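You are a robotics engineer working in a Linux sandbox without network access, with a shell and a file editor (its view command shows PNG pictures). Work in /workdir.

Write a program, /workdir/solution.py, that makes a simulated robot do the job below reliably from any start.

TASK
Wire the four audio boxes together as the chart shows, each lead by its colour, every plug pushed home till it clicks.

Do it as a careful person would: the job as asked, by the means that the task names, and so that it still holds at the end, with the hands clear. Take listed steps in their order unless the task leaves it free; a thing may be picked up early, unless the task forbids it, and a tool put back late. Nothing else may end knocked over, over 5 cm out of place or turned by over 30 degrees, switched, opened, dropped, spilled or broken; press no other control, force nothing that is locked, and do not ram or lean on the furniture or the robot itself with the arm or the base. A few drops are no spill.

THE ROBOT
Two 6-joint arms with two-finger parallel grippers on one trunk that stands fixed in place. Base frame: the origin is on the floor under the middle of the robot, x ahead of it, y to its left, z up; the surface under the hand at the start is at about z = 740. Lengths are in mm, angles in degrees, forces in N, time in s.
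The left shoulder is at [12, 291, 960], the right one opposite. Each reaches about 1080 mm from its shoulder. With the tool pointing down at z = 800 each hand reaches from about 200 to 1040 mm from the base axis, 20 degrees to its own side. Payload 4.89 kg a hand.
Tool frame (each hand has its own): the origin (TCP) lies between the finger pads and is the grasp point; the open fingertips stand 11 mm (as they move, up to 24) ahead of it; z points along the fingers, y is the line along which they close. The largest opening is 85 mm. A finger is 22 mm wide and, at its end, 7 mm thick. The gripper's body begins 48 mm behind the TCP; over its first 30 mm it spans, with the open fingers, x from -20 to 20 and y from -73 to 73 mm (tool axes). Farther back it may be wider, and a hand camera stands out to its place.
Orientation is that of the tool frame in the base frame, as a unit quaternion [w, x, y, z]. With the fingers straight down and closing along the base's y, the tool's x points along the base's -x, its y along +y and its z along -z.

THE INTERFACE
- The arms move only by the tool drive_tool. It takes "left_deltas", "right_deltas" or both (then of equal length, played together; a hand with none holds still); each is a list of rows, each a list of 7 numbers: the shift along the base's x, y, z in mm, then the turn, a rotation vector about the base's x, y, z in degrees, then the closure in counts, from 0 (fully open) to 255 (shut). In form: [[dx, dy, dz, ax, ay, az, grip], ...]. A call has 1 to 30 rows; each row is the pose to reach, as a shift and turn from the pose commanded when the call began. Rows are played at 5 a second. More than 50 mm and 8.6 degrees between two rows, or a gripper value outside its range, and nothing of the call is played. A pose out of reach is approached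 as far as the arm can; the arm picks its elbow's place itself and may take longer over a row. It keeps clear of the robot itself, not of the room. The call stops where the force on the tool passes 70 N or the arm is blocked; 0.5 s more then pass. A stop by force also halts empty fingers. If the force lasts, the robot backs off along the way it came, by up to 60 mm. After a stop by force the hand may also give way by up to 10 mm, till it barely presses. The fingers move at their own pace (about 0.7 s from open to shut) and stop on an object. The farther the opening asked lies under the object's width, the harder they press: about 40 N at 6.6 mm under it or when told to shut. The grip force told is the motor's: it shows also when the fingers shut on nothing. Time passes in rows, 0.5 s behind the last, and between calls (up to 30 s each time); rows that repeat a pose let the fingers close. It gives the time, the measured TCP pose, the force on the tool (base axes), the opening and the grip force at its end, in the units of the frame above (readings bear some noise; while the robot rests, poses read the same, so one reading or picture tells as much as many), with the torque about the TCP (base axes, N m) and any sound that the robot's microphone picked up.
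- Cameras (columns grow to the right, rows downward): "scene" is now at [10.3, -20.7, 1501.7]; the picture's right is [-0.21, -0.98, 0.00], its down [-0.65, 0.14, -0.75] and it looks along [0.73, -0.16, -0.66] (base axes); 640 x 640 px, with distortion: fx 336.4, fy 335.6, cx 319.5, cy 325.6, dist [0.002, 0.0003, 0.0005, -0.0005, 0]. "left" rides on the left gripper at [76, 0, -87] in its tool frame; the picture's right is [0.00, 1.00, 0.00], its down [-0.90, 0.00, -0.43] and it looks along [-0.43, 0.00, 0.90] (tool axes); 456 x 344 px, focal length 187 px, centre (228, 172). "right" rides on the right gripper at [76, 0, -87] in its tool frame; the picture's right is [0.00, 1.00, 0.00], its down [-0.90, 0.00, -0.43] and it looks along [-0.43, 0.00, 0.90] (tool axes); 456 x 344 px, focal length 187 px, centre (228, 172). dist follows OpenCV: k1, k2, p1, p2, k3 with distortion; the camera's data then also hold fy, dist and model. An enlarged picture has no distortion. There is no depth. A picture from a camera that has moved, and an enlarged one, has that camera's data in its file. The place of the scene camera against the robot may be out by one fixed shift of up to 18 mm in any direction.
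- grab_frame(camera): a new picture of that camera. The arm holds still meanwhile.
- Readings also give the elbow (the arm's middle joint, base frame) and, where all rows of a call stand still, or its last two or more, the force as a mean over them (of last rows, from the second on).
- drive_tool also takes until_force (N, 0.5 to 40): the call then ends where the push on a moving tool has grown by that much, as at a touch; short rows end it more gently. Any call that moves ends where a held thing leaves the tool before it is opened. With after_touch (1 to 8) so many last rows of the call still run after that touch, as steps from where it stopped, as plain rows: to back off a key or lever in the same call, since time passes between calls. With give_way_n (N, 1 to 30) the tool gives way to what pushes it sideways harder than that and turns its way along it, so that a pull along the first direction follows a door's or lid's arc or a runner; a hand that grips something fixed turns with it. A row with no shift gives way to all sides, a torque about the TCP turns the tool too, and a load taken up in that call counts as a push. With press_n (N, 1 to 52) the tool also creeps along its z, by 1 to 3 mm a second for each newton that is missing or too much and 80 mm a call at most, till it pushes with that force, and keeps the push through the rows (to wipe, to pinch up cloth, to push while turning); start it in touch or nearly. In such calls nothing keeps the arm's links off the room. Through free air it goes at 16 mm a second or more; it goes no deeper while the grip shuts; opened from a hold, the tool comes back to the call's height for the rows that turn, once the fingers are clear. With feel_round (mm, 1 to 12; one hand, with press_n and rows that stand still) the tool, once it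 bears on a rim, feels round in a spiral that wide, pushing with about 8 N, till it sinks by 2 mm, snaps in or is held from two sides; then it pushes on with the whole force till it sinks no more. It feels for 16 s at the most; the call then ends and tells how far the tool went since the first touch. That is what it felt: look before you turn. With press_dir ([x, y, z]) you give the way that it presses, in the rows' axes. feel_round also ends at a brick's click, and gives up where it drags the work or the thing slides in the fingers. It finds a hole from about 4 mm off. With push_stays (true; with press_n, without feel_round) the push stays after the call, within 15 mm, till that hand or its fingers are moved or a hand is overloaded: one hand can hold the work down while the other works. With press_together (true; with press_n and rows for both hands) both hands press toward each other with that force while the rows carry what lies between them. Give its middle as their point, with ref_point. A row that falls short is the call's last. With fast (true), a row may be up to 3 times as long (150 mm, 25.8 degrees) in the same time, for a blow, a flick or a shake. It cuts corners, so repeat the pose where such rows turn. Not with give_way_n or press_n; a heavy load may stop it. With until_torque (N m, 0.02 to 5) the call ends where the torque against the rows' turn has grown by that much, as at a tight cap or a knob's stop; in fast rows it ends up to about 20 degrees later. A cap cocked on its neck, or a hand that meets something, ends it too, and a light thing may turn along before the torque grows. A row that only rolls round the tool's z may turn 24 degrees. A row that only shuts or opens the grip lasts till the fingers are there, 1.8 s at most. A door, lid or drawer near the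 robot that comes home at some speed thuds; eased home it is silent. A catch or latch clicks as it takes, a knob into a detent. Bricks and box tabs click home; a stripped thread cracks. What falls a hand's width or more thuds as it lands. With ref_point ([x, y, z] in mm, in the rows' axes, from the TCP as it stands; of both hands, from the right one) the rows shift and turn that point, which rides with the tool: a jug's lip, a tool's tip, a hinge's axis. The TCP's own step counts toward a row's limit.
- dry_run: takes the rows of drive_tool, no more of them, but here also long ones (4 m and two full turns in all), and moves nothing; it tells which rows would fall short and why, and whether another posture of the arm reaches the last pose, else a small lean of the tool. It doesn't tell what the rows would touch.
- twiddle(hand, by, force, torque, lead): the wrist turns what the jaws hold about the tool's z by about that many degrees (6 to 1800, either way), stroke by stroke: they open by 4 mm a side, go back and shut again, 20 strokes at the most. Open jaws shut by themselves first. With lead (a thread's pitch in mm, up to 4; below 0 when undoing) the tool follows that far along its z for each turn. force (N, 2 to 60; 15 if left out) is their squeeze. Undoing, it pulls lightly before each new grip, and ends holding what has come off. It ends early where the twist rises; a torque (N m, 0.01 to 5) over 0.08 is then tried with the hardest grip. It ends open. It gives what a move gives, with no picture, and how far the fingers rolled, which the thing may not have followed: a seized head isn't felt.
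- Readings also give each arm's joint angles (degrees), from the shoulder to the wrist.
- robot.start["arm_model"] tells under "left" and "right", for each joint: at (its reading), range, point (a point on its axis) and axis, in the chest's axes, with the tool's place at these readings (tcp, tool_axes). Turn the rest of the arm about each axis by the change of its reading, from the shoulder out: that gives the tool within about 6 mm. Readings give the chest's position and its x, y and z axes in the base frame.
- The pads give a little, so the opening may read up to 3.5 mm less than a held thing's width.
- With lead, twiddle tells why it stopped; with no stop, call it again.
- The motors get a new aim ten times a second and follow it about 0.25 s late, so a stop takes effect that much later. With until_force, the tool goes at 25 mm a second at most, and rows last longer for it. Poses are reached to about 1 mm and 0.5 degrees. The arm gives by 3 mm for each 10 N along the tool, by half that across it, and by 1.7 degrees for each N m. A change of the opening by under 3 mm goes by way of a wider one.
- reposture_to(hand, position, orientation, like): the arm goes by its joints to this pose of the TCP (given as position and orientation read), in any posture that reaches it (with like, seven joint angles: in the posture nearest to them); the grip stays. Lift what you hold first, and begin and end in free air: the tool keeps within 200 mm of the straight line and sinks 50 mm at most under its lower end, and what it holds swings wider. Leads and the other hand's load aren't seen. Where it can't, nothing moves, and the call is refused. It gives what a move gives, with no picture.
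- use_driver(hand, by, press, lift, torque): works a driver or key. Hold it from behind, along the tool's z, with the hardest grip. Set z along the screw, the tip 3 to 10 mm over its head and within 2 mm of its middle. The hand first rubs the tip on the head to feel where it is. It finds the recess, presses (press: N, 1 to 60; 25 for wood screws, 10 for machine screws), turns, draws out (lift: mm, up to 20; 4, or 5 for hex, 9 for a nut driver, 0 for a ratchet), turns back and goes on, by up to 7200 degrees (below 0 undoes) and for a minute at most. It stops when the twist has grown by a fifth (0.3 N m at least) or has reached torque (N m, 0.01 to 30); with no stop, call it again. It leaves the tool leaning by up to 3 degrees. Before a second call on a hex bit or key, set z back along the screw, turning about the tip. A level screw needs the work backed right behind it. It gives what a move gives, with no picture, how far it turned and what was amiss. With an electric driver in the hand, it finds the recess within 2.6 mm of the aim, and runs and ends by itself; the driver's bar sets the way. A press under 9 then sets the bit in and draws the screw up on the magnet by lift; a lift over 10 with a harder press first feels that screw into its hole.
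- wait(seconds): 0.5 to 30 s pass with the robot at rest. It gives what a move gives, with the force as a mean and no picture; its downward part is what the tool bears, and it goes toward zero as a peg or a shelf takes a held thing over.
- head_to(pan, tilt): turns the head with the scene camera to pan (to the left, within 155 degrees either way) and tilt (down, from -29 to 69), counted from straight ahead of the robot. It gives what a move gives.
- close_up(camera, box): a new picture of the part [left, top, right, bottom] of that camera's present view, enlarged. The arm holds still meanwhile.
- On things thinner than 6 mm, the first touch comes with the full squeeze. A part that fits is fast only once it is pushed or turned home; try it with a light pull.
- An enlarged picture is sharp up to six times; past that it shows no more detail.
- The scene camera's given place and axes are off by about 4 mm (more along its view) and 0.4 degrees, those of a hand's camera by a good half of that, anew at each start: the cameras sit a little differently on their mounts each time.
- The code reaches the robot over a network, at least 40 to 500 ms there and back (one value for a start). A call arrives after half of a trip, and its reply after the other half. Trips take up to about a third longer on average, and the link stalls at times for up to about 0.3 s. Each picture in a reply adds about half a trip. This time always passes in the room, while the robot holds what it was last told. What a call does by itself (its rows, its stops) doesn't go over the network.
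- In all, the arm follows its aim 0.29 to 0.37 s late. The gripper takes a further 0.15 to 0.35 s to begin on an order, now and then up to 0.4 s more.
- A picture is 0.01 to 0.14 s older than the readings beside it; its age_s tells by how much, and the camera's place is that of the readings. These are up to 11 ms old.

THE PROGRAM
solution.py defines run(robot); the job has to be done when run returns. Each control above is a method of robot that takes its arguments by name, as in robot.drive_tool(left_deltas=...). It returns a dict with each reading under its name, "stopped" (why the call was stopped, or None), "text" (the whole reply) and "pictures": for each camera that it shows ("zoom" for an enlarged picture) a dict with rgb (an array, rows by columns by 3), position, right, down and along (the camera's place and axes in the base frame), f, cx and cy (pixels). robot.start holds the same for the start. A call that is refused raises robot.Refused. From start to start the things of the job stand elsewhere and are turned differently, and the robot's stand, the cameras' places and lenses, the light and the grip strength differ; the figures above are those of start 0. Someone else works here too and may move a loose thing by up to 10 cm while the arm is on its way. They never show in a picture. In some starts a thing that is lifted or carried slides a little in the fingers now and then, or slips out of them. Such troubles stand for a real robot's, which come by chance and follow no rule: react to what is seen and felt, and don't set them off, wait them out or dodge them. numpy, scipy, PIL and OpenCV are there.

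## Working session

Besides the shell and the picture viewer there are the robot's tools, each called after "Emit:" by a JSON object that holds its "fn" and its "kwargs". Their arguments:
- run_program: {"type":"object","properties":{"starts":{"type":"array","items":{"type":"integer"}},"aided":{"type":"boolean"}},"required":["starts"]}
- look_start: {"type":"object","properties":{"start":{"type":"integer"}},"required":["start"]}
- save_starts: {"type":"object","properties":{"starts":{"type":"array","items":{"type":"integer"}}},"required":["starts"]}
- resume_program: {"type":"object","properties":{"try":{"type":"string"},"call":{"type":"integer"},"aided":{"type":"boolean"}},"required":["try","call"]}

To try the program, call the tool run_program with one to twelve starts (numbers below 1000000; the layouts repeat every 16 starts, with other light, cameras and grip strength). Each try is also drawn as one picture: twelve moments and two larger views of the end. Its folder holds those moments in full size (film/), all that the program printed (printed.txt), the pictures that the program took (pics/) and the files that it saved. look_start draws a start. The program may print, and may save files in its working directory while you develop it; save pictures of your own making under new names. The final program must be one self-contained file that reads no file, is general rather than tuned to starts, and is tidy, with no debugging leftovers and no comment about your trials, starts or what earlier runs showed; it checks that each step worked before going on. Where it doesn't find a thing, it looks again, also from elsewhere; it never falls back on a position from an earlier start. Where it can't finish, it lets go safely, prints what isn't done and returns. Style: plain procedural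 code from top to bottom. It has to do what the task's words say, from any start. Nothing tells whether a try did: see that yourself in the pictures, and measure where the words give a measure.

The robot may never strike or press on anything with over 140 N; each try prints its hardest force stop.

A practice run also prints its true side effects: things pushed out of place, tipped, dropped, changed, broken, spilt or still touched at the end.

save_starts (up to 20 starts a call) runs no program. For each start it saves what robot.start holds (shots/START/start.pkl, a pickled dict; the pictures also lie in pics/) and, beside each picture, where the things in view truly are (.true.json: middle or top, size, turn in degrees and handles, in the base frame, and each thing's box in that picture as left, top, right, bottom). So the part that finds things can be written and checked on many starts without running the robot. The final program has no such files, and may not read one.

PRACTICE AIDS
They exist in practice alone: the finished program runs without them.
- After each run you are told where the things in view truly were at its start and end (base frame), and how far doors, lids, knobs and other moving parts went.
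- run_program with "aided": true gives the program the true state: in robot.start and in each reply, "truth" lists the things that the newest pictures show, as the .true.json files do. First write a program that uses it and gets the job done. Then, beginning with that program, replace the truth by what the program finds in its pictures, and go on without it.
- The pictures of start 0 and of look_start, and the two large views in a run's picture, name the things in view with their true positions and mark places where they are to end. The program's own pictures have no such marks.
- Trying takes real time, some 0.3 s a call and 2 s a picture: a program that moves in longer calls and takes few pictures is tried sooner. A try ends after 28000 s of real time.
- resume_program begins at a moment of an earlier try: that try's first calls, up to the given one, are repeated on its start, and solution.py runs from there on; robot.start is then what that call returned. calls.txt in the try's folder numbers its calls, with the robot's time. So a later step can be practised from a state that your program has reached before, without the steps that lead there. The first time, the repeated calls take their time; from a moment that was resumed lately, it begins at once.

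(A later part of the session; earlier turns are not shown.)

Emit:
{"fn": "resume_program", "kwargs": {"try": "020_start80", "call": 478}}

```text
start 80: the program ran to its end; ended at 1136 s after 103 calls; force stops 0; side effects: none; picture: runs/027_start80/film.png
truly, at the start (base frame, mm): white signal lead middle [778.0, -10.0, 743.0]; white jack plug middle [856.0, -83.0, 746.0], turned -145.0 degrees; white jack plug middle [820.0, -109.0, 746.0], turned -145.0 degrees; red signal lead middle [775.0, 75.0, 743.0]; red jack plug middle [869.0, 23.0, 746.0], turned -131.0 degrees; red jack plug middle [841.0, -11.0, 746.0], turned -131.0 degrees; white signal lead middle [595.0, -138.0, 744.0]; white jack plug middle [697.0, -184.0, 746.0], turned -124.0 degrees; white jack plug middle [664.0, -214.0, 746.0], turned -123.0 degrees; red signal lead middle [694.0, -88.0, 743.0]; red jack plug middle [780.0, -153.0, 746.0], turned -139.0 degrees; red jack plug middle [746.0, -182.0, 746.0], turned -139.0 degrees; yellow power lead middle [481.0, -248.0, 742.0]; yellow power plug middle [544.0, -346.0, 746.0], turned -158.0 degrees; yellow power plug middle [503.0, -362.0, 746.0], turned -158.0 degrees; yellow power lead middle [506.0, -111.0, 742.0]
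truly, at the end (base frame, mm): white signal lead middle [837.0, -9.0, 749.0]; white jack plug middle [964.0, -28.0, 766.0], turned -131.0 degrees; white jack plug middle [834.0, -135.0, 746.0], turned -164.0 degrees; red signal lead middle [833.0, -23.0, 755.0]; red jack plug middle [937.0, -52.0, 766.0], turned -132.0 degrees; red jack plug middle [856.0, -148.0, 766.0], turned -135.0 degrees; white signal lead middle [716.0, -135.0, 750.0]; white jack plug middle [832.0, -174.0, 766.0], turned -135.0 degrees; white jack plug middle [739.0, -244.0, 747.0], turned -140.0 degrees; red signal lead middle [683.0, -184.0, 754.0]; red jack plug middle [806.0, -200.0, 766.0], turned -135.0 degrees; red jack plug middle [697.0, -308.0, 766.0], turned -135.0 degrees; yellow power lead middle [544.0, -276.0, 752.0]; yellow power plug middle [664.0, -327.0, 766.0], turned -134.0 degrees; yellow power plug middle [564.0, -398.0, 766.0], turned -140.0 degrees; yellow power lead middle [619.0, -223.0, 752.0]
 935   doubtful {('headphone amp', 0), ('converter', 1)}
 935 white s,d,yaw 107 107 31 -> ('tone control', 2) ['right', 22, 0, 660, 7]
 945   look [ 0.9  0.9 -0.4] z 6.6 dyaw -1 tilt 3 sc 2.04 fit 1.0
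 952   soft 12.9 4.9
 954   grip [0, 0, 24, 0] True w 12.9
 967   held [1.7 0.5 0.3] [-0.  0. -0.] 1.0 1
 978   home True [-0.2  0.5  0.3] 13
 994   doubtful {('headphone amp', 0), ('converter', 1)}
 994 yellow s,d,yaw 144 74 -19 -> ('tone control', 4) ['right', 22, 0, 593, 7]
1002   look [-0.9  0.3 -0.1] z 5.9 dyaw -2 tilt 0 sc 1.9 fit 0.96
1002   crowded 35 slide 59 -27 room 17
1009   soft 11.7 8.3
1011   grip [35, 2, 18, 2] True w 11.7
1022   held [-0.6  0.4 -0.4] [ 1. -2.  3.] 0.93 1
1031   home True [ 0.5 -0.2 -0.2] 9
1046   doubtful {('headphone amp', 0), ('converter', 1)}
1046 white s,d,yaw -85 62 -7 -> ('converter', 0) ['left', 35, 0, 769, 8]
1054   look [-0.2  1.5 -0.2] z 6.8 dyaw -2 tilt 1 sc 2.04 fit 1.0
1060   soft 12.9 5.2
1063   grip [0, 0, 24, 0] True w 12.9
1074   held [ 0.6  0.8 -0.1] [-0. -0. -0.] 1.0 1
1085   home True [-1.  -0.8  0.2] 8
1100   doubtful {('headphone amp', 0), ('converter', 1)}
1100 white s,d,yaw 108 2 -7 -> ('tone control', 0) ['right', 22, 0, 729, -11]
1108   look [-0.5 -0.3  0.1] z 7.1 dyaw -3 tilt 2 sc 1.92 fit 1.0
1108   crowded 100 slide 172 -27 room -10
1108   blocked False 100 -6
1124    stop: row 6 (right hand): the force on the tool changed by as much as was asked; the  {'until_force': 3.5}
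1124   draw relief 0 73 26 to 122 37 short 0.6 w 6.6
```

```bash
cd /workdir && ls && cat build.sh && wc -l p_*.py && cat p_head.py && cat p_plan.py
```

```text
base0.py
build.sh
dev.py
e1.py
e2.py
e3.py
ed.py
lg.sh
mkres.py
mont.py
p_act.py
p_arm.py
p_box.py
p_dbg.py
p_exp.py
p_geo.py
p_head.py
p_plan.py
p_plug.py
p_see.py
ph.py
pics
pics.py
rings16.pkl
rp.py
runs
shots
solution.py
st.py
start0
sz
t1.py
t10.py
t11.py
t12.py
t13.py
t14.py
t15.py
t16.py
t17.py
t18.py
t19.py
t2.py
t20.py
t3.py
t4.py
t5.py
t6.py
t7.py
t8.py
t9.py
th.py
v
v3_debug.py
v4
v4_debug.py
x.txt
y.txt
zz.py
#!/bin/bash
cd /workdir
if [ "$1" = final ]; then
  cat p_head.py p_geo.py p_box.py p_plug.py p_arm.py p_see.py p_act.py p_plan.py | grep -v '# dbg' > solution.py
else
  cat p_head.py p_dbg.py p_geo.py p_box.py p_plug.py p_arm.py p_see.py p_act.py p_plan.py > solution.py
fi
python -m pyflakes solution.py 2>/dev/null || python -c "import solution"
  418 p_act.py
  184 p_arm.py
  151 p_box.py
   35 p_dbg.py
   31 p_exp.py
   65 p_geo.py
   40 p_head.py
  240 p_plan.py
  260 p_plug.py
  233 p_see.py
 1657 total
"""Wires the converter, tone control, headphone amp and battery together, one plug at a time.

The head camera finds the boxes and the loose plugs. A hand camera measures each plug before it is
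gripped and again in the fingers, and the plug is pushed into its socket until it is heard to click.
Lengths are in mm, angles in degrees, forces in N.
"""
import itertools

import cv2
import numpy as np
from scipy import ndimage
from scipy.optimize import least_squares
from scipy.spatial.transform import Rotation

# The boxes with their sockets' colours from left to right, and the pairs of sockets that the chart joins.
BOXES = {"converter": ("white", "red"), "tone control": ("white", "red", "white", "red", "yellow"),
         "headphone amp": ("white", "red", "yellow"), "battery": ("yellow", "yellow")}
WIRING = [(("converter", 0), ("tone control", 0)), (("converter", 1), ("tone control", 1)),
          (("tone control", 2), ("headphone amp", 0)), (("tone control", 3), ("headphone amp", 1)),
          (("tone control", 4), ("battery", 0)), (("headphone amp", 2), ("battery", 1))]
SOCKET_STEP, SOCKET_HEIGHT, RING_RADIUS = 36.0, 26.0, 9.25
BOX_HEIGHT, BOX_DEPTH, BOX_MARGIN = 53.0, 100.0, 34.0

# A plug's measures; places along its axis count from the middle of its body.
PLUGS = {"white": {"radius": 7.0, "pin": 30.0, "cord": 295.0},
         "red": {"radius": 7.0, "pin": 30.0, "cord": 295.0},
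         "yellow": {"radius": 6.0, "pin": 9.5, "cord": 360.0}}
COLOURS = list(PLUGS)
BODY_FRONT, BODY_RIM, PLUG_TAIL = 15.0, -12.5, -23.0
RELIEF = (-14.5, 3.9, -23.0, 2.7)

# The robot.
UP = np.array([0.0, 0.0, 1.0])
TABLE_HEIGHT = 740.0
PARKED = {"right": np.array([430.0, -620.0, 1100.0]), "left": np.array([480.0, 380.0, 1100.0])}
FINGERTIP, FINGER_HALF = 24.4, 11.0
HAND_CAMERA = np.array([76.0, 0.0, -87.0])
SNAG = 3.5


# ---------------------------------------------------------------- the order of the work

def wiring_of(socket):
    return next(pair for pair in WIRING if socket in pair)


def pair_cost(job, view, one, others):
    """For each of the other plugs, how unlikely it is to be on the same lead as this one."""
    ends = cord_ends(view, one, job["table"])
    return [end_cost(view, ends, other, job["table"]) + min(4 * np.linalg.norm(one["axis"] - other["axis"]), 2)
            + min(abs(np.linalg.norm(one["at"] - other["at"]) - 44) / 8, 4) for other in others]


def leads_among(job, view, plugs):
    """Sorts loose plugs of one colour into leads, from left to right, each with its left plug first."""
    if len(plugs) < 3:
        leads = [plugs] if plugs else []
    else:
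        costs = np.array([pair_cost(job, view, plug, plugs) for plug in plugs])
        order = min(itertools.permutations(range(len(plugs))),
                    key=lambda o: sum(costs[a, b] + costs[b, a] for a, b in zip(o[::2], o[1::2])))
        leads = [[plugs[k] for k in order[first:first + 2]] for first in (0, 2)]
    leads = [sorted(lead, key=lambda plug: distance_right(job, plug["at"])) for lead in leads]
    return sorted(leads, key=lambda lead: np.mean([distance_right(job, plug["at"]) for plug in lead]))


def other_end(job, view, plugs, socket):
    """The likeliest loose plug for the other end of the lead in this socket, or None."""
    start = seated_plug(job, socket)
    colour, ends = start["colour"], cord_ends(view, start, job["table"])
    seen = [plug for plug in plugs if plug["colour"] == colour]
    traced = [plug for plug in plugs_at_ends(view, ends, colour, job["table"])
              if is_loose(job, view, plug) and distance_out(job, plug["at"]) > 10]
    spare = 3 - sum(colour_of(other) == colour for other in job["seated"])
    options = [(50, None)]
    for plug in seen + traced:
        rest = [other for other in seen if np.linalg.norm(other["at"] - plug["at"]) > 11]
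        stayed = min((np.linalg.norm(plug["at"] - other["at"]) for other in job["bystanders"]), default=99)
        doubt = end_cost(view, ends, plug, job["table"]) + 12 * (2 - plug["score"]) + 12 * ramp(stayed, 25, 4)
        doubt += 15 * (len(rest) < spare) + sum(25 * ramp(other["score"], 1.1, 1.9) for other in rest[spare:])
        if len(rest) == spare == 2:
            doubt += min(pair_cost(job, view, rest[0], rest[1:])[0] / 2, 8)
        if np.linalg.norm(plug["at"] - start["at"]) < PLUGS[colour]["cord"] + 50:
            options.append((doubt, plug))
    say(job, "  ends", [(round(cost), round(plug["score"], 1)) for cost, plug in options[1:]])  # dbg
    return min(options, key=lambda option: option[0])[1]


def loop_of(job, pair):
    """Points along the loop that a lead makes between two sockets."""
    first, last = (seated_plug(job, socket) for socket in pair)
    ends = [plug["at"] + PLUG_TAIL * plug["axis"] for plug in (first, last)]
    t = np.linspace(0, 1, 50)[:, None]
    for bulge in range(40, 260, 8):
        loop = ((1 - t) ** 3 * ends[0] + 3 * t * (1 - t) ** 2 * (ends[0] - bulge * first["axis"])
                + 3 * t ** 2 * (1 - t) * (ends[1] - bulge * last["axis"]) + t ** 3 * ends[1])
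        if np.linalg.norm(np.diff(loop, axis=0), axis=1).sum() > PLUGS[first["colour"]]["cord"]:
            break
    return loop


def trailing(job, plug, pair, end):
    """Where a plug will come to lie once the other plug of its lead is in the socket at this end of the pair.
    It keeps its place along the row as far as the cord lets it, and is drawn toward the boxes if near."""
    first, inward = distance_right(job, socket_pose(job, pair[end])[0]), 1 - 2 * end
    apart, out = inward * (distance_right(job, plug["at"]) - first), distance_out(job, plug["at"])
    near = ramp(abs(apart), 130, 50)
    return row_point(job, first + inward * np.clip(apart + 15 * near, -150, 165), out + near * (30 - 0.8 * out))


def under_seated(job, socket, place):
    """How much a plug in this socket is in the way of gripping one that lies at a place (0 to 3)."""
    middle, way = socket_pose(job, socket)
    return 3 * np.exp(-((place - middle) @ np.cross(UP, way) / 28) ** 2) * ramp((middle - place) @ way, 95, 55)


def in_the_way(job, pair, places):
    """How much the finished lead of a pair of sockets is in the way of gripping plugs at these places."""
    loop = loop_of(job, pair)
    return sum(1.5 * np.exp(-(np.linalg.norm((loop - place)[:, :2], axis=1).min() / 20) ** 2)
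               + sum(under_seated(job, socket, place) for socket in pair) for place in places)


def start_costs(job, view, pair, lead, plugs):
    """For beginning a lead at either end: the cost of that as things lie, and what each other lead adds once
    it is finished."""
    costs, added = np.zeros(2), {other: np.zeros(2) for other in WIRING if other != pair}
    for end in (0, 1):
        plug, landing = lead[-end], trailing(job, lead[end - 1], pair, end)
        costs[end] = min(clutter(job, view, plug, (-14, 12), (9.5, 18)) / 40, 2.0) + job["troubles"][pair[end]]
        costs[end] += under_seated(job, pair[end], landing) / 2 + 2.0 * (len(lead) < 2)
        costs[end] += sum(ramp(np.linalg.norm(other["at"] - landing), 35, 15) for other in plugs
                          if all(other is not own for own in lead))
        for lying, socket in ((plug, pair[end]), (dict(lead[end - 1], at=landing + 7 * UP), pair[1 - end])):
            costs[end] += min([plan["cost"] / 6 for plan in carry_plans(job, lying, socket)[:1]] + [2.0])
        for other in added:
            added[other][end] = in_the_way(job, other, (plug["at"], landing))
    return costs + sum(added[other] for other in added if other[0] in job["seated"]), added


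def next_step(job, view, plugs):
    """The plug and socket to do next, or None where no fitting plug is seen. A begun lead is finished first;
    else the leads are taken in the order in which they get least in each other's way."""
    for pair in WIRING:
        for end in (0, 1):
            if pair[end] in job["seated"] and pair[1 - end] not in job["seated"]:
                plug = other_end(job, view, plugs, pair[end])
                return plug and (plug, pair[1 - end])
    leads = {}
    for colour in COLOURS:
        pairs = [pair for pair in WIRING if colour_of(pair[0]) == colour and pair[0] not in job["seated"]]
        found = leads_among(job, view, [plug for plug in plugs if plug["colour"] == colour])
        if len(found) == 1:
            pairs.sort(key=lambda pair: np.linalg.norm(loop_of(job, pair).mean(0) - found[0][0]["at"]))
        leads.update(zip(pairs, found))
    if not leads:
        return None
    costs = {pair: start_costs(job, view, pair, lead, plugs) for pair, lead in leads.items()}

    def order_cost(order):
        return sum((costs[pair][0] + sum(costs[pair][1][earlier] for earlier in order[:k])).min() * (1.0 if k else 1.3)
                   for k, pair in enumerate(order))

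    pair = min(itertools.permutations(leads), key=order_cost)[0]
    order = min(itertools.permutations(leads), key=order_cost); say(job, "order", [WIRING.index(p) for p in order], round(order_cost(order), 1), costs[pair][0].round(1), quiet=True)  # dbg
    end = int(costs[pair][0].argmin())
    job["bystanders"] = [plug for other in leads if other != pair for plug in leads[other]
                         if plug["colour"] == colour_of(pair[0])]
    return leads[pair][-end], pair[end]


def look_from_hand(job):
    """Looks the table over with the hands' cameras, for plugs that the head camera misses."""
    views = []
    for right in (-170, -40, 90, 220, 350):
        spot = {"at": row_point(job, right, 70), "axis": heading(row_yaw(job))}
        hand = nearest_hand(job, spot["at"])
        park(job)
        drive(job, hand, [overhead(job, hand, spot["at"]), within_reach(job, hand, *hover_pose(spot, 22, 235))], rest=2)
        views.append(look(job, hand, spot["at"], 1.6))
    return [plug for view in views for plug in loose_plugs(job, view)]


def work_on(job, plug, socket):
    """One go at a plug: plugs it in, or first draws it clear of other things or within reach."""
    plan = reachable_plan(job, plug, socket)
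    say(job, plug["colour"], "s,d,yaw", round(distance_right(job, plug["at"])), round(distance_out(job, plug["at"])), round(wrap(yaw_of(plug["axis"]) - row_yaw(job))), "->", socket, plan and [plan[k] if k == "hand" else round(plan[k]) for k in ("hand", "pitch", "roll", "long", "room")])  # dbg
    troubles = job["troubles"][socket]
    seen = plan and inspect_plug(job, plan["hand"], plug, plan["pitch"])
    if not seen:
        if not plan or troubles % 3 == 2:
            park(job)
            draw_out(job, nearest_hand(job, plug["at"]), plug, socket)
        return
    hand, pitch = plan["hand"], plan["pitch"]
    plug, close = seen
    cord = follow_cord(job, close, plug, 50)
    others = without(close, plug, cord)
    grip = best_grip(job, others, plug, pitch)
    if grip["cost"] > 25 and troubles:
        slide = sliding_grip(job, others, plug, cord, pitch)
        say(job, "  crowded", round(grip["cost"]), "slide", round(slide["cost"]), round(slide["ahead"]), "room", round(slide["room"]))  # dbg
        grip = min(grip, slide, key=lambda option: option["cost"])
    if job["fumbled"] or grip["cost"] > min(18 + 9 * troubles, 60):
        say(job, "  blocked", job["fumbled"], round(grip["cost"]), round(room_for_hand(job, *grip_pose(job, plug, pitch, grip["along"]), grip["opening"])))  # dbg
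        job["fumbled"] = False
        draw_out(job, hand, plug, socket)
        return
    held = pick_up(job, hand, plug, others, pitch, grip)
    if not held or not plug_in(job, hand, held, socket, plan["roll"]):
        job["fumbled"] = grip["cost"] > 8 or troubles > 0
        if held and holds_plug(job, hand, plug["colour"]):
            lay_down(job, hand, held, plug)
        elif held:
            let_go(job, hand)


def wire_boxes(job):
    """Does the job as far as it can, and gives the reason where it has to stop early."""
    park(job)
    if not find_boxes(job):
        return "the row of boxes was not found"
    for hand in 2 * list(PARKED):
        if hand not in job["mounts"] or "scene" not in job["mounts"]:
            measured = calibrate_hand(job, hand)
            park(job)
            if measured and "scene" not in job["mounts"]:
                calibrate_head(job, measured)
    if "scene" not in job["mounts"]:
        return "the cameras could not be lined up on the sockets"
    blind = 0
    for _ in range(60):
        view, plugs = survey(job)
        if len(job["seated"]) == 2 * len(WIRING):
            return None
        say(job, "survey", len(job["seated"]), [(p["colour"][0], round(p["score"], 1)) for p in plugs], quiet=len(plugs) + len(job["seated"]) == 12)  # dbg
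        step = next_step(job, view, plugs)
        if step is None or step[0]["score"] < 1.0:
            plugs = likeliest(job, plugs + look_from_hand(job))
            park(job)
            step = next_step(job, view, plugs)
        if step is None:
            blind += 1
            if blind == 3:
                return "a plug was not found"
            continue
        work_on(job, *step)
        job["troubles"][step[1]] += step[1] not in job["seated"]
        if job["caught"]:
            return "a hand is caught in a lead"
        if job["troubles"][step[1]] > 13:
            return "a plug could not be put in"
    return "too many goes failed"


def socket_names(sockets):
    return ", ".join(f"{name} socket {number + 1}" for name, number in sorted(sockets))


def run(robot):
    if RESUME: return resumed(robot)  # dbg
    job = {"robot": robot, "now": robot.start, "table": TABLE_HEIGHT, "grip": {hand: 0 for hand in PARKED},
           "lenses": {}, "mounts": {}, "casts": {}, "boxes": {}, "seated": set(), "doubtful": set(),
           "bystanders": [], "pulls": [], "caught": set(),
           "troubles": {socket: 0 for pair in WIRING for socket in pair}, "clicked": False, "fumbled": False}
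    for hand in PARKED:
        place, axes = pose_of(job, hand)
        lens = as_view(robot.start["pictures"][hand])
        job["lenses"][hand] = dict(lens, p=(lens["p"] - place) @ axes, R=axes.T @ lens["R"])
    reason = wire_boxes(job)
    park(job)
    empty = set(job["troubles"]) - job["seated"]
    if empty:
        print(f"Not finished, as {reason}. No plug has clicked home in: {socket_names(empty)}.")
    elif job["doubtful"]:
        print(f"All plugs have clicked, but none is seen home now in: {socket_names(job['doubtful'])}.")
    else:
        print("All twelve plugs have clicked and are seen home.")
    say(job, "troubles", [t for t in job["troubles"].values()])  # dbg
    finish_log()  # dbg
```

```bash
cd /workdir && cat p_see.py p_act.py
```

```text
# ---------------------------------------------------------------- looking round

def set_row(job):
    """Fixes the line of the boxes' fronts, from which places on the table are counted."""
    x, y, yaw = job["boxes"]["tone control"]
    job["row"] = (x, y, yaw + np.median([wrap(pose[2] - yaw) for pose in job["boxes"].values()]))


def row_yaw(job):
    return job["row"][2]


def row_point(job, right, out):
    """The table point so far to the right of the tone control's middle and so far in front of the row."""
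    x, y, yaw = job["row"]
    return [x, y, job["table"]] + np.multiply.outer(right, heading(yaw - 90)) - np.multiply.outer(out, heading(yaw))


def distance_out(job, place):
    return (row_point(job, 0, 0) - place) @ heading(row_yaw(job))


def distance_right(job, place):
    return (place - row_point(job, 0, 0)) @ heading(row_yaw(job) - 90)


def socket_pose(job, socket):
    """A socket's middle and the way into it."""
    name, number = socket
    pose = job["boxes"][name]
    return socket_places(name, pose, job["table"] + SOCKET_HEIGHT)[number], heading(pose[2])


def colour_of(socket):
    return BOXES[socket[0]][socket[1]]


def seated_plug(job, socket):
    middle, way = socket_pose(job, socket)
    return {"colour": colour_of(socket), "at": middle - BODY_FRONT * way, "axis": way}


def look(job, camera, middle, zoom):
    """An enlarged picture round a point, with the camera's error taken out as far as it is known."""
    lens, mount = job["lenses"][camera], job["mounts"].get(camera, np.zeros(6))
    if camera != "scene":
        place, axes = pose_of(job, camera)
        lens = dict(lens, p=place + axes @ lens["p"], R=axes @ lens["R"])
    whole = np.array(lens["rgb"].shape[1::-1])
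    size = np.round(whole / zoom)
    corner = np.clip(np.round(project(corrected(lens, mount), middle) - size / 2), 0, whole - size)
    reply = job["robot"].close_up(camera=camera, box=[int(edge) for edge in np.r_[corner, corner + size]])
    view = dict(corrected(as_view(reply["pictures"]["zoom"]), mount), cast=job["casts"].get(camera))
    note(job, view, camera)  # dbg
    return view


def row_guesses(view, table):
    """Poses that the tone control may have, from each blue box top that has a green one beside it."""
    x, y = np.meshgrid(np.arange(100, 1400, 4.0), np.arange(-1000, 1000, 4.0))
    grid = np.dstack([x, y, np.full_like(x, table + BOX_HEIGHT)])
    red, green, blue = np.log(cv2.GaussianBlur(sample(view, grid), (0, 0), 1.0) + 6).transpose(2, 0, 1)
    tops = []
    for mask in ((blue - red > 0.35) & (blue - green > 0.17), (green - red > 0.25) & (green - blue > -0.1)):
        labels, count = ndimage.label(ndimage.binary_opening(mask, iterations=2))
        tops.append([grid[labels == k].mean(0) for k in range(1, count + 1) if 250 < (labels == k).sum() < 2600])
    pairs = sorted(itertools.product(*tops), key=lambda pair: abs(np.linalg.norm(pair[1] - pair[0]) - 190))
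    guesses = []
    for blue_top, green_top in pairs[:3]:
        yaw = yaw_of(green_top - blue_top) + 90
        guesses.append(np.r_[(blue_top - BOX_DEPTH / 2 * heading(yaw))[:2], wrap(yaw)])
    return guesses


def locate_box(job, view, name, guess, searches, needed=None):
    """Fits a box at a guess, trying the searches (reach, swing) in turn until enough of its rings agree.
    Gives its pose and the share of each ring that agrees, or None."""
    height = job["table"] + SOCKET_HEIGHT
    taken = [place for other, pose in job["boxes"].items() if other != name
             for place in socket_places(other, pose, height)]
    needed = needed or sum(0.2 if (name, k) in job["seated"] else 0.45 for k in range(len(BOXES[name])))
    for reach, swing in searches:
        pose = search_box(view, name, guess, height, reach, swing, taken)[0] if reach else guess
        pose, agreed = fit_box(view, name, pose, height)
        if agreed.sum() >= needed:
            return pose, agreed
    return None


def find_boxes(job):
    """Finds the row of boxes with the head camera, turning the head where it must."""
    robot = job["robot"]
    pan, tilt = robot.start["head pan, tilt"]
    for aside in (0, -25, 25, -50, 50):
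        if aside:
            robot.head_to(pan=pan + aside, tilt=tilt)
        job["lenses"]["scene"] = as_view(robot.grab_frame(camera="scene")["pictures"]["scene"])
        for guess in row_guesses(job["lenses"]["scene"], job["table"]):
            job["boxes"] = {}
            for name, right in (("tone control", 0), ("headphone amp", 190), ("converter", -180), ("battery", 330)):
                guess = job["boxes"].get("tone control", guess)
                near = guess + right * heading(guess[2] - 90)
                view = look(job, "scene", np.r_[near[:2], job["table"] + SOCKET_HEIGHT], 5)
                found = locate_box(job, view, name, near, ((50, 18), (130, 35)))
                say(job, "box", name, near.round(), found and (found[0].round(1), found[1].round(1)))  # dbg
                if not found:
                    break
                job["boxes"][name] = found[0]
                if name == "tone control":
                    job["casts"]["scene"] = white_cast(view, name, found[0], job["table"] + SOCKET_HEIGHT)
            else:
                set_row(job)
                return True
    job["boxes"] = {}
    return False


def calibrate_hand(job, hand):
    """Looks at the rings from several sides to learn how a hand's camera sits on its mount.
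    Gives the poses of the boxes that it measured, or None."""
    height = job["table"] + SOCKET_HEIGHT
    middle = (socket_pose(job, ("tone control", 4))[0] + socket_pose(job, ("headphone amp", 0))[0]) / 2
    sightings, boxes, casts, sides, waypoints = [], {}, [], set(), [overhead(job, hand, middle)]
    for aside, pitch, ahead in ((0, 45, 0.15), (30, 40, 0.3), (10, 22, 0.55), (-10, 58, 0.0), (-30, 40, 0.3)):
        axes = tool_axes(row_yaw(job) + aside, pitch)
        for distance in range(170, 320, 10):
            place = middle - axes @ (HAND_CAMERA + distance * unit([-ahead, 0, 1]))
            if place[2] > job["table"] + 95 and stretch(job, hand, place, axes) < 795:
                break
        if not in_reach(job, hand, waypoints + [(place, axes)]):
            continue
        drive(job, hand, waypoints + [(place, axes)], opening=24, rest=2)
        waypoints = []
        for name in ("tone control", "headphone amp"):
            guess = boxes.get(name, job["boxes"][name])
            view = look(job, hand, 0.8 * np.r_[guess[:2], height] + 0.2 * middle, distance / 85)
            pose = search_box(view, name, guess, height, 12 if name in boxes else 45, 6)[0]
            pose, agreed = fit_box(view, name, pose, height)
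            say(job, "  calview", aside, pitch, distance, name[:4], agreed.round(1))  # dbg
            if (agreed > 0.5).sum() >= 2 and agreed.mean() > 0.45:
                boxes[name] = pose
                sides.add(aside)
                sightings.append((view, name, *ring_rays(view, name, pose, height)))
                if any(share > 0.5 and colour == "white" for share, colour in zip(agreed, BOXES[name])):
                    casts.append(white_cast(view, name, pose, height))
    if len(sides) < 2 or not casts:
        return None
    mount, fitted, poses, error = fit_mount(sightings, boxes, height, 2.5, (0.1 if job["mounts"] else 2.0, 5.0))
    say(job, "cal", hand, mount.round(2), round(fitted, 2), {n[:4]: p.round(1) for n, p in poses.items()}, round(error, 2), len(sightings), np.median(casts, 0).round(2))  # dbg
    if error > 0.3:
        return None
    job["mounts"][hand], job["casts"][hand], job["table"] = mount, np.median(casts, 0), fitted - SOCKET_HEIGHT
    return poses


def calibrate_head(job, measured):
    """Learns the head camera's error from boxes that a hand's camera has measured."""
    height, sightings = job["table"] + SOCKET_HEIGHT, []
    for name in measured:
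        view = look(job, "scene", np.r_[job["boxes"][name][:2], height], 6)
        found = locate_box(job, view, name, job["boxes"][name], ((8, 3),))
        if found:
            sightings.append((view, name, *ring_rays(view, name, found[0], height)))
    if not sightings:
        return
    mount, _, _, error = fit_mount(sightings, measured, height, 10.0, (0.02, 0.02))
    say(job, "cal scene", mount.round(2), round(error, 2))  # dbg
    if error > 0.5:
        return
    job["mounts"]["scene"] = mount
    shift = np.mean([measured[name] - job["boxes"][name] for name in measured], axis=0)
    job["boxes"] = {name: measured.get(name, pose + shift) for name, pose in job["boxes"].items()}
    set_row(job)


def is_loose(job, view, plug):
    """Whether a plug that a picture shows is another than the seated ones."""
    seated = [seated_plug(job, socket)["at"] for socket in job["seated"] if colour_of(socket) == plug["colour"]]
    return all(np.linalg.norm(np.cross(plug["at"] - middle, unit(middle - view["p"]))) > 9 for middle in seated)


def loose_plugs(job, view):
    """The plugs that a picture shows on the table by the boxes."""
    grid = row_point(job, *np.meshgrid(np.arange(-350, 520.0), np.arange(-30, 320.0)))
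    allowed = np.ones(grid.shape[:2], bool)
    for name, pose in job["boxes"].items():
        local = (grid - [pose[0], pose[1], 0]) @ turn(UP, pose[2])
        half = (len(BOXES[name]) - 1) * SOCKET_STEP / 2 + BOX_MARGIN
        allowed &= (local[..., 0] < -4) | (local[..., 0] > BOX_DEPTH) | (np.abs(local[..., 1]) > half)
    return likeliest(job, [plug for plug in find_plugs(view, grid, allowed, job["table"]) if is_loose(job, view, plug)])


def likeliest(job, plugs):
    """The best of these plugs, each once, and of each colour no more than are still loose."""
    kept = []
    for plug in sorted(plugs, key=lambda p: -p["score"]):
        colours = [colour_of(socket) for socket in job["seated"]] + [other["colour"] for other in kept]
        if colours.count(plug["colour"]) < 4 and all(np.linalg.norm(plug["at"] - other["at"]) > 11 for other in kept
                                                     if other["colour"] == plug["colour"]):
            kept.append(plug)
    return kept


def shows_home(job, view, socket):
    """Whether the picture shows a plug of the socket's colour standing right against it."""
    plug, offsets = seated_plug(job, socket), np.arange(-30.0, 6.0)
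    scores = plug_scores(view, plug["colour"], plug["at"] + np.outer(offsets, plug["axis"]), [yaw_of(plug["axis"])])
    return scores.max() > 1.0 and offsets[scores.argmax()] > -4


def survey(job):
    """Parks the hands and looks over the table: places the boxes anew, notes sockets that have come empty,
    and gives a picture of the table and the loose plugs."""
    park(job)
    views = [look(job, "scene", row_point(job, 80, 130), 2.8)]
    views += [look(job, "scene", row_point(job, right, 95), 5.5) for right in (-150, 80, 310)]
    job["doubtful"] = set()
    for name, pose in job["boxes"].items():
        middle = np.r_[pose[:2], job["table"] + SOCKET_HEIGHT]
        view = min(views[1:], key=lambda v: abs(project(v, middle)[0] - v["rgb"].shape[1] / 2))
        found = locate_box(job, view, name, pose, ((0, 0), (30, 10)))
        if not found and any((name, k) not in job["seated"] for k in range(len(BOXES[name]))):
            found = locate_box(job, look(job, "scene", middle, 4.5), name, pose, ((30, 10), (130, 35)))
        say(job, "  ", name[:4], found and ((found[0] - pose).round(1), found[1].round(1)), quiet=True)  # dbg
        if found:
            job["boxes"][name] = found[0]
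            job["seated"] -= {(name, k) for k in np.flatnonzero(found[1] > 0.85)}
        job["doubtful"] |= {socket for socket in job["seated"] if socket[0] == name and not shows_home(job, view, socket)}
    job["doubtful"] and say(job, "  doubtful", job["doubtful"])  # dbg
    view = merged(views, row_point(job, -400, -60), row_yaw(job), (970, 430))
    return view, loose_plugs(job, view)


# ---------------------------------------------------------------- gripping and plugging in

def grip_pose(job, plug, pitch, along=0.0, raised=0.0):
    """The tool's pose for gripping a lying plug with the fingertips' middle so far along its axis."""
    axes = tool_axes(yaw_of(plug["axis"]), pitch)
    tip = plug["at"] + along * plug["axis"]
    tip[2] = max(tip[2] - 5.5, job["table"] + 1.4) + raised + FINGER_HALF * np.sin(np.radians(abs(pitch)))
    return tip - FINGERTIP * axes[:, 2], axes


def hover_pose(plug, pitch, distance=165):
    """The tool's pose for looking at a lying plug along the fingers."""
    axes = tool_axes(yaw_of(plug["axis"]), pitch)
    return plug["at"] - axes @ (HAND_CAMERA + [0, 0, distance]), axes


def held_as(plug, place, axes):
    """A plug in the axes of the tool that holds it."""
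    return dict(plug, at=(plug["at"] - place) @ axes, axis=plug["axis"] @ axes)


def pose_holding(held, middle, way, roll):
    """The tool's pose that brings a held plug's middle to a place, pointing along a level way."""
    axes = tool_axes(yaw_of(way), 25)
    axes = Rotation.align_vectors([way], [axes @ held["axis"]])[0].as_matrix() @ axes
    axes = turn(way, roll) @ axes
    return middle - axes @ held["at"], axes


def carry_plans(job, plug, socket):
    """Hands, pitches and rolls that may take a lying plug to a socket, the easiest first."""
    home, plans = seated_plug(job, socket), []
    for pitch, roll in itertools.product((22, 15, 29, 35), (0, 10, 20, 30, -10, -20, -30)):
        grip = grip_pose(job, plug, pitch)
        place, axes = pose_holding(held_as(plug, *grip), home["at"], home["axis"], roll)
        poses = [hover_pose(plug, max(pitch, 22)), (grip[0] - 85 * grip[1][:, 2], grip[1]), grip,
                 (place + 30 * UP - 50 * home["axis"], axes), (place + 12 * home["axis"], axes)]
        room = min(room_for_hand(job, *grip, 24), room_for_hand(job, place, axes, 24, socket) + 2)
        for hand in usable_hands(job):
            longest = max(stretch(job, hand, *pose) for pose in poses)
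            cost = max(longest - 750, 0) / 12 + abs(pitch - 22) / 10 + abs(roll) / 14 + max(4 - room, 0)
            if longest < 812:
                plans.append({"hand": hand, "pitch": pitch, "roll": roll, "poses": poses, "cost": cost})
                plans[-1].update(long=longest, room=room)  # dbg
    return sorted(plans, key=lambda plan: plan["cost"])


def reachable_plan(job, plug, socket):
    """The easiest plan that the arm can follow, or None."""
    refusals = {hand: 0 for hand in PARKED}
    for plan in carry_plans(job, plug, socket):
        hand = plan["hand"]
        if refusals[hand] < 6:
            if in_reach(job, hand, [overhead(job, hand, plug["at"])] + plan["poses"]):
                return plan
            refusals[hand] += 1
    return None


def clutter(job, view, plug, along, across):
    """The area (mm2) that cords or other plugs take, or that is not seen, in a strip on each side of a plug's axis."""
    ahead, aside = np.meshgrid(np.arange(along[0], along[1], 1.0), np.arange(across[0], across[1], 0.5))
< truncated lines 296-392 >
...and, held):
    """Measures how the plug lies in the fingers now. Gives None where it isn't seen there."""
    place, axes = pose_of(job, hand)
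    guess = dict(held, at=place + axes @ held["at"], axis=axes @ held["axis"])
    view, fits = look(job, hand, guess["at"], 4), []
    for ahead, up, tilt in itertools.product((0, -6, 6), (0, -4, 4), (0, -16, 16)):
        other = dict(guess, at=guess["at"] + ahead * guess["axis"] + up * UP,
                     axis=unit(guess["axis"] + np.tan(np.radians(tilt)) * UP))
        plug = fit_plug(view, other, np.array([3, 0.7, 3, 3, 10]), held=True)
        moved = np.linalg.norm(plug["at"] - guess["at"]) + 20 * np.linalg.norm(plug["axis"] - guess["axis"])
        fits.append((plug["fit"] - 0.025 * moved, plug))
        if fits[-1][0] > 0.7:
            break
    best = held_as(max(fits, key=lambda fit: fit[0])[1], place, axes)
    say(job, "  held", (best["at"] - held["at"]).round(1), (57 * (best["axis"] - held["axis"])).round(), round(best["fit"], 2), len(fits))  # dbg
    return best if best["fit"] > 0.45 else None


def pick_up(job, hand, plug, others, pitch, grip):
    """Grips a measured plug, draws its pin out from under any cord and lifts it.
    Gives how it is held, or None with the hand empty."""
    radius, pin = PLUGS[plug["colour"]]["radius"], PLUGS[plug["colour"]]["pin"]
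    arrived = straddle(job, hand, plug, pitch, grip)
    if arrived:
        set_fingers(job, hand, 2 * radius - 3.2)
        say(job, "  soft", job["now"][hand + "_grip_width"], job["now"][hand + "_finger_force"])  # dbg
        if job["now"][hand + "_grip_width"] < 2 * radius + 1:
            set_fingers(job, hand, 0)
    say(job, "  grip", [round(float(grip[k])) for k in ("cost", "along", "opening", "raised", "ahead") if k in grip], arrived, "w", job["now"][hand + "_grip_width"])  # dbg
    if holds_plug(job, hand, plug["colour"]):
        place, axes = pose_of(job, hand)
        held = held_as(plug, place, axes)
        held["at"][1] = 0.0
        covered = "entry" in grip or clutter(job, others, plug, (BODY_FRONT - 6, BODY_FRONT + pin + 3), (0, 11)) > 12
        nudge(job, hand, 3 * UP, rest=0)
        for back in (pin + 14 if covered else 8, pin + 30):
            if not ease_to(job, hand, place + 3 * UP - back * heading(yaw_of(plug["axis"]))):
                slacken(job, hand, 0.0)
            low = pose_of(job, hand)[0]
            if ease_to(job, hand, low + (75 if covered else 45) * UP):
                if holds_plug(job, hand, plug["colour"]):
                    return held
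                break
            drive(job, hand, [(low, axes)], step=10)
    let_go(job, hand, grip["opening"])
    return None


def carry(job, hand, place, axes):
    """Carries a plug over the other leads, clear of the boxes, and down to a pose. Tells whether it got there
    without a snag."""
    here, level = pose_of(job, hand)
    waypoints = [(place, axes)]
    if np.linalg.norm((place - here)[:2]) > 15:
        top, way = max(here[2], place[2], job["table"] + 73), heading(row_yaw(job))
        fronts = [socket_pose(job, socket)[0] for pair in WIRING for socket in pair]
        clear = max(distance_out(job, front) for front in fronts) + 70
        start, end = (np.r_[spot[:2], top] - way * max(clear - distance_out(job, spot), 0) for spot in (here, place))
        waypoints = [(start, level), (end, axes), (np.r_[place[:2], top], axes)] + waypoints
    return drive(job, hand, waypoints, step=20, rest=2, until_force=SNAG)


def lay_down(job, hand, held, spot):
    """Lays the held plug on the table, at a spot if it gets there, and lets go."""
    place, axes = pose_holding(held, spot["at"] + UP, heading(yaw_of(spot["axis"])), 0)
    carry(job, hand, place + 12 * UP, axes)
    drive(job, hand, [(np.r_[pose_of(job, hand)[0][:2], place[2]], axes)], step=2.5, until_force=4)
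    let_go(job, hand)


def follow_cord(job, view, plug, length):
    """Points of a plug's own cord, 4 mm apart, from its tail on."""
    own = COLOURS.index(plug["colour"])
    points = [np.r_[(plug["at"] + PLUG_TAIL * plug["axis"])[:2], job["table"] + 5]]
    yaw, bends = yaw_of(-plug["axis"]), np.arange(-14, 14.1, 3.5)
    while 4 * len(points) < length:
        ways = np.array([heading(yaw + bend) for bend in bends])
        paint = paints_at(view, points[-1] + ways[:, None] * np.array([4, 7, 10, 13])[:, None])[..., own].mean(1)
        yaw += bends[np.argmax(paint - np.abs(bends) / 200)]
        points.append(points[-1] + 4 * heading(yaw))
    return np.array(points)


def pinches_for(job, hand, view, plug, cord):
    """Spots at which a plug's pin, strain relief or cord can be pinched, the clearest first."""
    ahead = max(BODY_FRONT + PLUGS[plug["colour"]]["pin"] - 12, 29)
    pieces = [(part, cost, dict(plug, at=plug["at"] + along * plug["axis"]))
              for part, cost, along in (("pin", 15, ahead), ("relief", 0, PLUG_TAIL - 3.5))]
    pieces += [("cord", k, dict(plug, at=cord[k], axis=unit(cord[k - 2] - cord[k + 2]))) for k in range(4, 29, 3)]
    pinches = []
    for part, cost, piece in pieces:
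        poses = []
        for way, pitch in itertools.product((piece["axis"], -piece["axis"]), (10, 28)):
            place, axes = grip_pose(job, {"at": np.r_[piece["at"][:2], job["table"]], "axis": way}, pitch)
            longest = max(stretch(job, hand, place - back * axes[:, 2], axes) for back in (0, 85))
            poses.append((abs(wrap(yaw_of(way) - row_yaw(job))) / 30 + (pitch - 10) / 3 + 5 * max(longest - 790, 0)
                          + 30 * max(3 - room_for_hand(job, place, axes, 15), 0), place, axes))
        awkward, place, axes = min(poses, key=lambda pose: pose[0])
        cost += awkward + sum(clutter(job, view, piece, (-14, 13), (0, width)) for width in (8, 15))
        pinches.append({"part": part, "cost": cost, "piece": piece, "place": place, "axes": axes})
    return sorted(pinches, key=lambda pinch: pinch["cost"])


def pulls_for(job, view, plug, pinch, springs_back):
    """Shifts of a pinched plug, along the table or in a hop, each with the cost of what it meets.
    springs_back is the share of a shift along the plug that its own cord undoes."""
    covered = clutter(job, view, plug, (PLUG_TAIL, BODY_FRONT + PLUGS[plug["colour"]]["pin"]), (0, 9))
    pulls = []
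    for length, aside in itertools.product((38, 56, 78, 105), range(-150, 151, 30)):
        way = heading(yaw_of(-plug["axis"]) + aside)
        kept = length * (way - springs_back * (way @ plug["axis"]) * plug["axis"])
        moved, sprung = (dict(plug, at=plug["at"] + share * kept) for share in (1.0, 0.7))
        out, right = distance_out(job, moved["at"]), distance_right(job, moved["at"])
        cost = pinch["cost"] + 0.2 * length + abs(aside) / 8
        cost += 2 * max(out - 200, 45 - out, -250 - right, right - 400, 0)
        cost += 30 * max(3 - min(room_for_hand(job, pinch["place"] + share * length * way, pinch["axes"], 15)
                                 for share in (0.5, 1.0)), 0)
        for lying, weight in ((moved, 1.0), (sprung, 0.4)):
            cost += weight * clutter(job, view, lying, (-18, 30), (0, 11))
            cost += weight * clutter(job, view, lying, (-18, 18), (0, 20)) / 2
        swept = 1.2 * clutter(job, view, dict(pinch["piece"], axis=way), (8, length + 12), (0, 11))
        swept += 0.6 * clutter(job, view, dict(plug, axis=way), (8, length), (0, 7 + 14 * abs(np.sin(np.radians(aside)))))
        pulls.append(dict(pinch, cost=cost + swept, shift=length * way, hop=0, lay=plug["at"], moved=moved))
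        if pinch["part"] != "cord":
            pulls.append(dict(pulls[-1], cost=cost + 30 + 1.5 * covered, hop=24))
    return pulls


def choose_pull(job, hand, view, plug, socket):
    """The pinch and pull that best leave a plug clear of other things and within reach for its socket."""
    cord = follow_cord(job, view, plug, 130)
    view = without(view, plug, cord)
    springs_back = sum(0.8 * ramp(np.linalg.norm(seated_plug(job, end)["at"] - plug["at"]), 160, 90)
                       for end in wiring_of(socket) if end in job["seated"])
    pulls = [pull for pinch in pinches_for(job, hand, view, plug, cord)[:5]
             for pull in pulls_for(job, view, plug, pinch, springs_back)]
    futile = [pull for pull in job["pulls"] if np.linalg.norm(pull["lay"] - plug["at"]) < 15]
    for pull, earlier in itertools.product(pulls, futile):
        pull["cost"] += 30 * (pull["part"] == earlier["part"]) + 50 * max(unit(pull["shift"]) @ unit(earlier["shift"]), 0)
    middle, way = socket_pose(job, socket)
    best = {"cost": np.inf}
    for pull in sorted(pulls, key=lambda pull: pull["cost"])[:60]:
        if pull["cost"] < best["cost"]:
            plans = carry_plans(job, pull["moved"], socket)
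            astray = np.linalg.norm(pull["moved"]["at"] - middle + 120 * way)
            pull["cost"] += 8 * plans[0]["cost"] if plans else 100 + astray
            best = min(best, pull, key=lambda pull: pull["cost"])
    return best


def draw_out(job, hand, plug, socket):
    """Frees a plug that can't be gripped where it lies: pinches its cord or pin and draws it to a better place."""
    behind = {"at": plug["at"] - 25 * plug["axis"], "axis": heading(row_yaw(job))}
    poses = [hover_pose(behind, pitch, 200) for pitch in (22, 35)]
    place, axes = poses[stretch(job, hand, *poses[0]) > 780]
    parked = np.linalg.norm(pose_of(job, hand)[0] - PARKED[hand]) < 30
    way_there = [overhead(job, hand, place)] if parked else []
    drive(job, hand, way_there + [within_reach(job, hand, place, axes)], opening=24, rest=2)
    pull = choose_pull(job, hand, look(job, hand, behind["at"], 1.3), plug, socket)
    job["pulls"].append(pull)
    short = lower_hand(job, hand, pull["place"] - 1.2 * UP, pull["axes"], 13 if pull["part"] == "cord" else 15)
    if short < 5:
        set_fingers(job, hand, 0)
        nudge(job, hand, 3 * UP, rest=0)
        low, hop = pose_of(job, hand)[0], pull["hop"] * UP
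        ease_to(job, hand, low + hop, low + hop + pull["shift"])
        if pull["hop"]:
            ease_to(job, hand, np.r_[pose_of(job, hand)[0][:2], low[2]])
    say(job, "  draw", pull["part"], pull["hop"], round(pull["cost"]), round(np.linalg.norm(pull["piece"]["at"] - plug["at"])), "to", round(distance_right(job, pull["moved"]["at"])), round(distance_out(job, pull["moved"]["at"])), "short", round(short, 1), "w", job["now"][hand + "_grip_width"])  # dbg
    let_go(job, hand, np.clip(job["now"][hand + "_grip_width"] + 8, 14, 24))


def push_home(job, hand, way, limit):
    """Pushes on in short steps, giving way to side forces, till the plug clicks or the force passes a limit."""
    start = pose_of(job, hand)[0]
    for _ in range(25):
        force = np.array(job["now"][hand + "_force"])
        say(job, "   push", round((pose_of(job, hand)[0] - start) @ way, 1), force.round(), round(-force @ way))  # dbg
        if job["clicked"] or -force @ way > limit or (pose_of(job, hand)[0] - start) @ way > 45:
            break
        aside = force - (force @ way) * way
        give = np.clip(aside / 8, -1, 1) * (np.linalg.norm(aside) > 3)
        if not nudge(job, hand, (3.5 if -force @ way < 12 else 2.0) * way + give, step=1.8, rest=0):
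            break
    return job["clicked"]


def aim_at(job, hand, held, socket, roll):
    """Brings the held plug's tip close before a socket and measures the box and the plug anew.
    Gives how the plug is held, or None where it snags, or where it or the box isn't seen."""
    name, tip = socket[0], BODY_FRONT + PLUGS[held["colour"]]["pin"]

    def bring(offset):
        middle, way = socket_pose(job, socket)
        place = middle - tip * way + turn(UP, yaw_of(way)) @ offset
        return carry(job, hand, *pose_holding(held, place, way, roll)) and holds_plug(job, hand, held["colour"])

    def measure_box(zoom, searches, needed=None):
        view = look(job, hand, socket_pose(job, socket)[0], zoom)
        found = locate_box(job, view, name, job["boxes"][name], searches, needed)
        say(job, "  box", found and ((found[0] - job["boxes"][name]).round(1), found[1].round(1)))  # dbg
        if found:
            job["boxes"][name] = found[0]
        return bool(found)

    if not bring([-14, 0, 3]):
        return None
    if not measure_box(2, ((0, 0), (5, 1)), 0.3):
        inward = -1 if socket == wiring_of(socket)[0] else 1
        if not (bring([-40, 55 * inward, 35]) and measure_box(1.3, ((8, 3), (30, 12))) and bring([-14, 0, 3])):
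            return None
    return measure_held(job, hand, held)


def insert(job, hand, mouth, axes, way, pin):
    """Pushes the held plug in from the pose at which its tip meets the socket, feeling round for the hole
    where it is stopped. Tells whether it clicked."""
    drive(job, hand, [(mouth - 7 * way, axes)], step=5)
    job["clicked"] = False
    if drive(job, hand, [(mouth - 3 * way, axes), (mouth + 3 * way, axes, 1.6)], step=2.2, until_force=8) and pin > 15:
        nudge(job, hand, (pin - 12) * way, step=2.5, until_force=11)
    say(job, "  in", round((pose_of(job, hand)[0] - mouth) @ way, 1), job["now"][hand + "_force"])  # dbg
    if not push_home(job, hand, way, 17):
        nudge(job, hand, np.array(job["now"][hand + "_force"]) / 5, rest=0)
        nudge(job, hand, np.zeros(3), press_n=15, feel_round=5, press_dir=way.tolist())
        say(job, "  felt", ((pose_of(job, hand)[0] - mouth) @ turn(UP, yaw_of(way))).round(1), job["clicked"], job["now"]["text"][:400])  # dbg
        push_home(job, hand, way, 25)
    return job["clicked"]


def plug_in(job, hand, gripped, socket, roll):
    """Puts the held plug into a socket till it clicks. Tells whether the plug was left in the socket."""
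    pin = PLUGS[gripped["colour"]]["pin"]
    for _ in range(3):
        held = aim_at(job, hand, gripped, socket, roll)
        if held is None:
            return False
        middle, way = socket_pose(job, socket)
        mouth, axes = pose_holding(held, middle - (BODY_FRONT + pin) * way, way, roll)
        if not 4 < np.degrees(np.arcsin(axes[:, 2] @ way)) < 45:
            return False
        insert(job, hand, mouth, axes, way, pin)
        for regrip in (True, True, False):
            force = np.array(job["now"][hand + "_force"])
            say(job, "  home", job["clicked"], ((pose_of(job, hand)[0] - mouth) @ turn(UP, yaw_of(way)) - [pin, 0, 0]).round(1), round(-force @ way))  # dbg
            nudge(job, hand, force / 7, rest=0)
            if job["clicked"]:
                job["seated"].add(socket)
            elif nudge(job, hand, -(pin + 12) * way, step=2.5, until_force=4):
                break
            if job["clicked"] or not regrip:
                let_go(job, hand)
                return True
            set_fingers(job, hand, 21)
            nudge(job, hand, -3 * way)
            set_fingers(job, hand, 0)
            push_home(job, hand, way, 25)
    return False
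```

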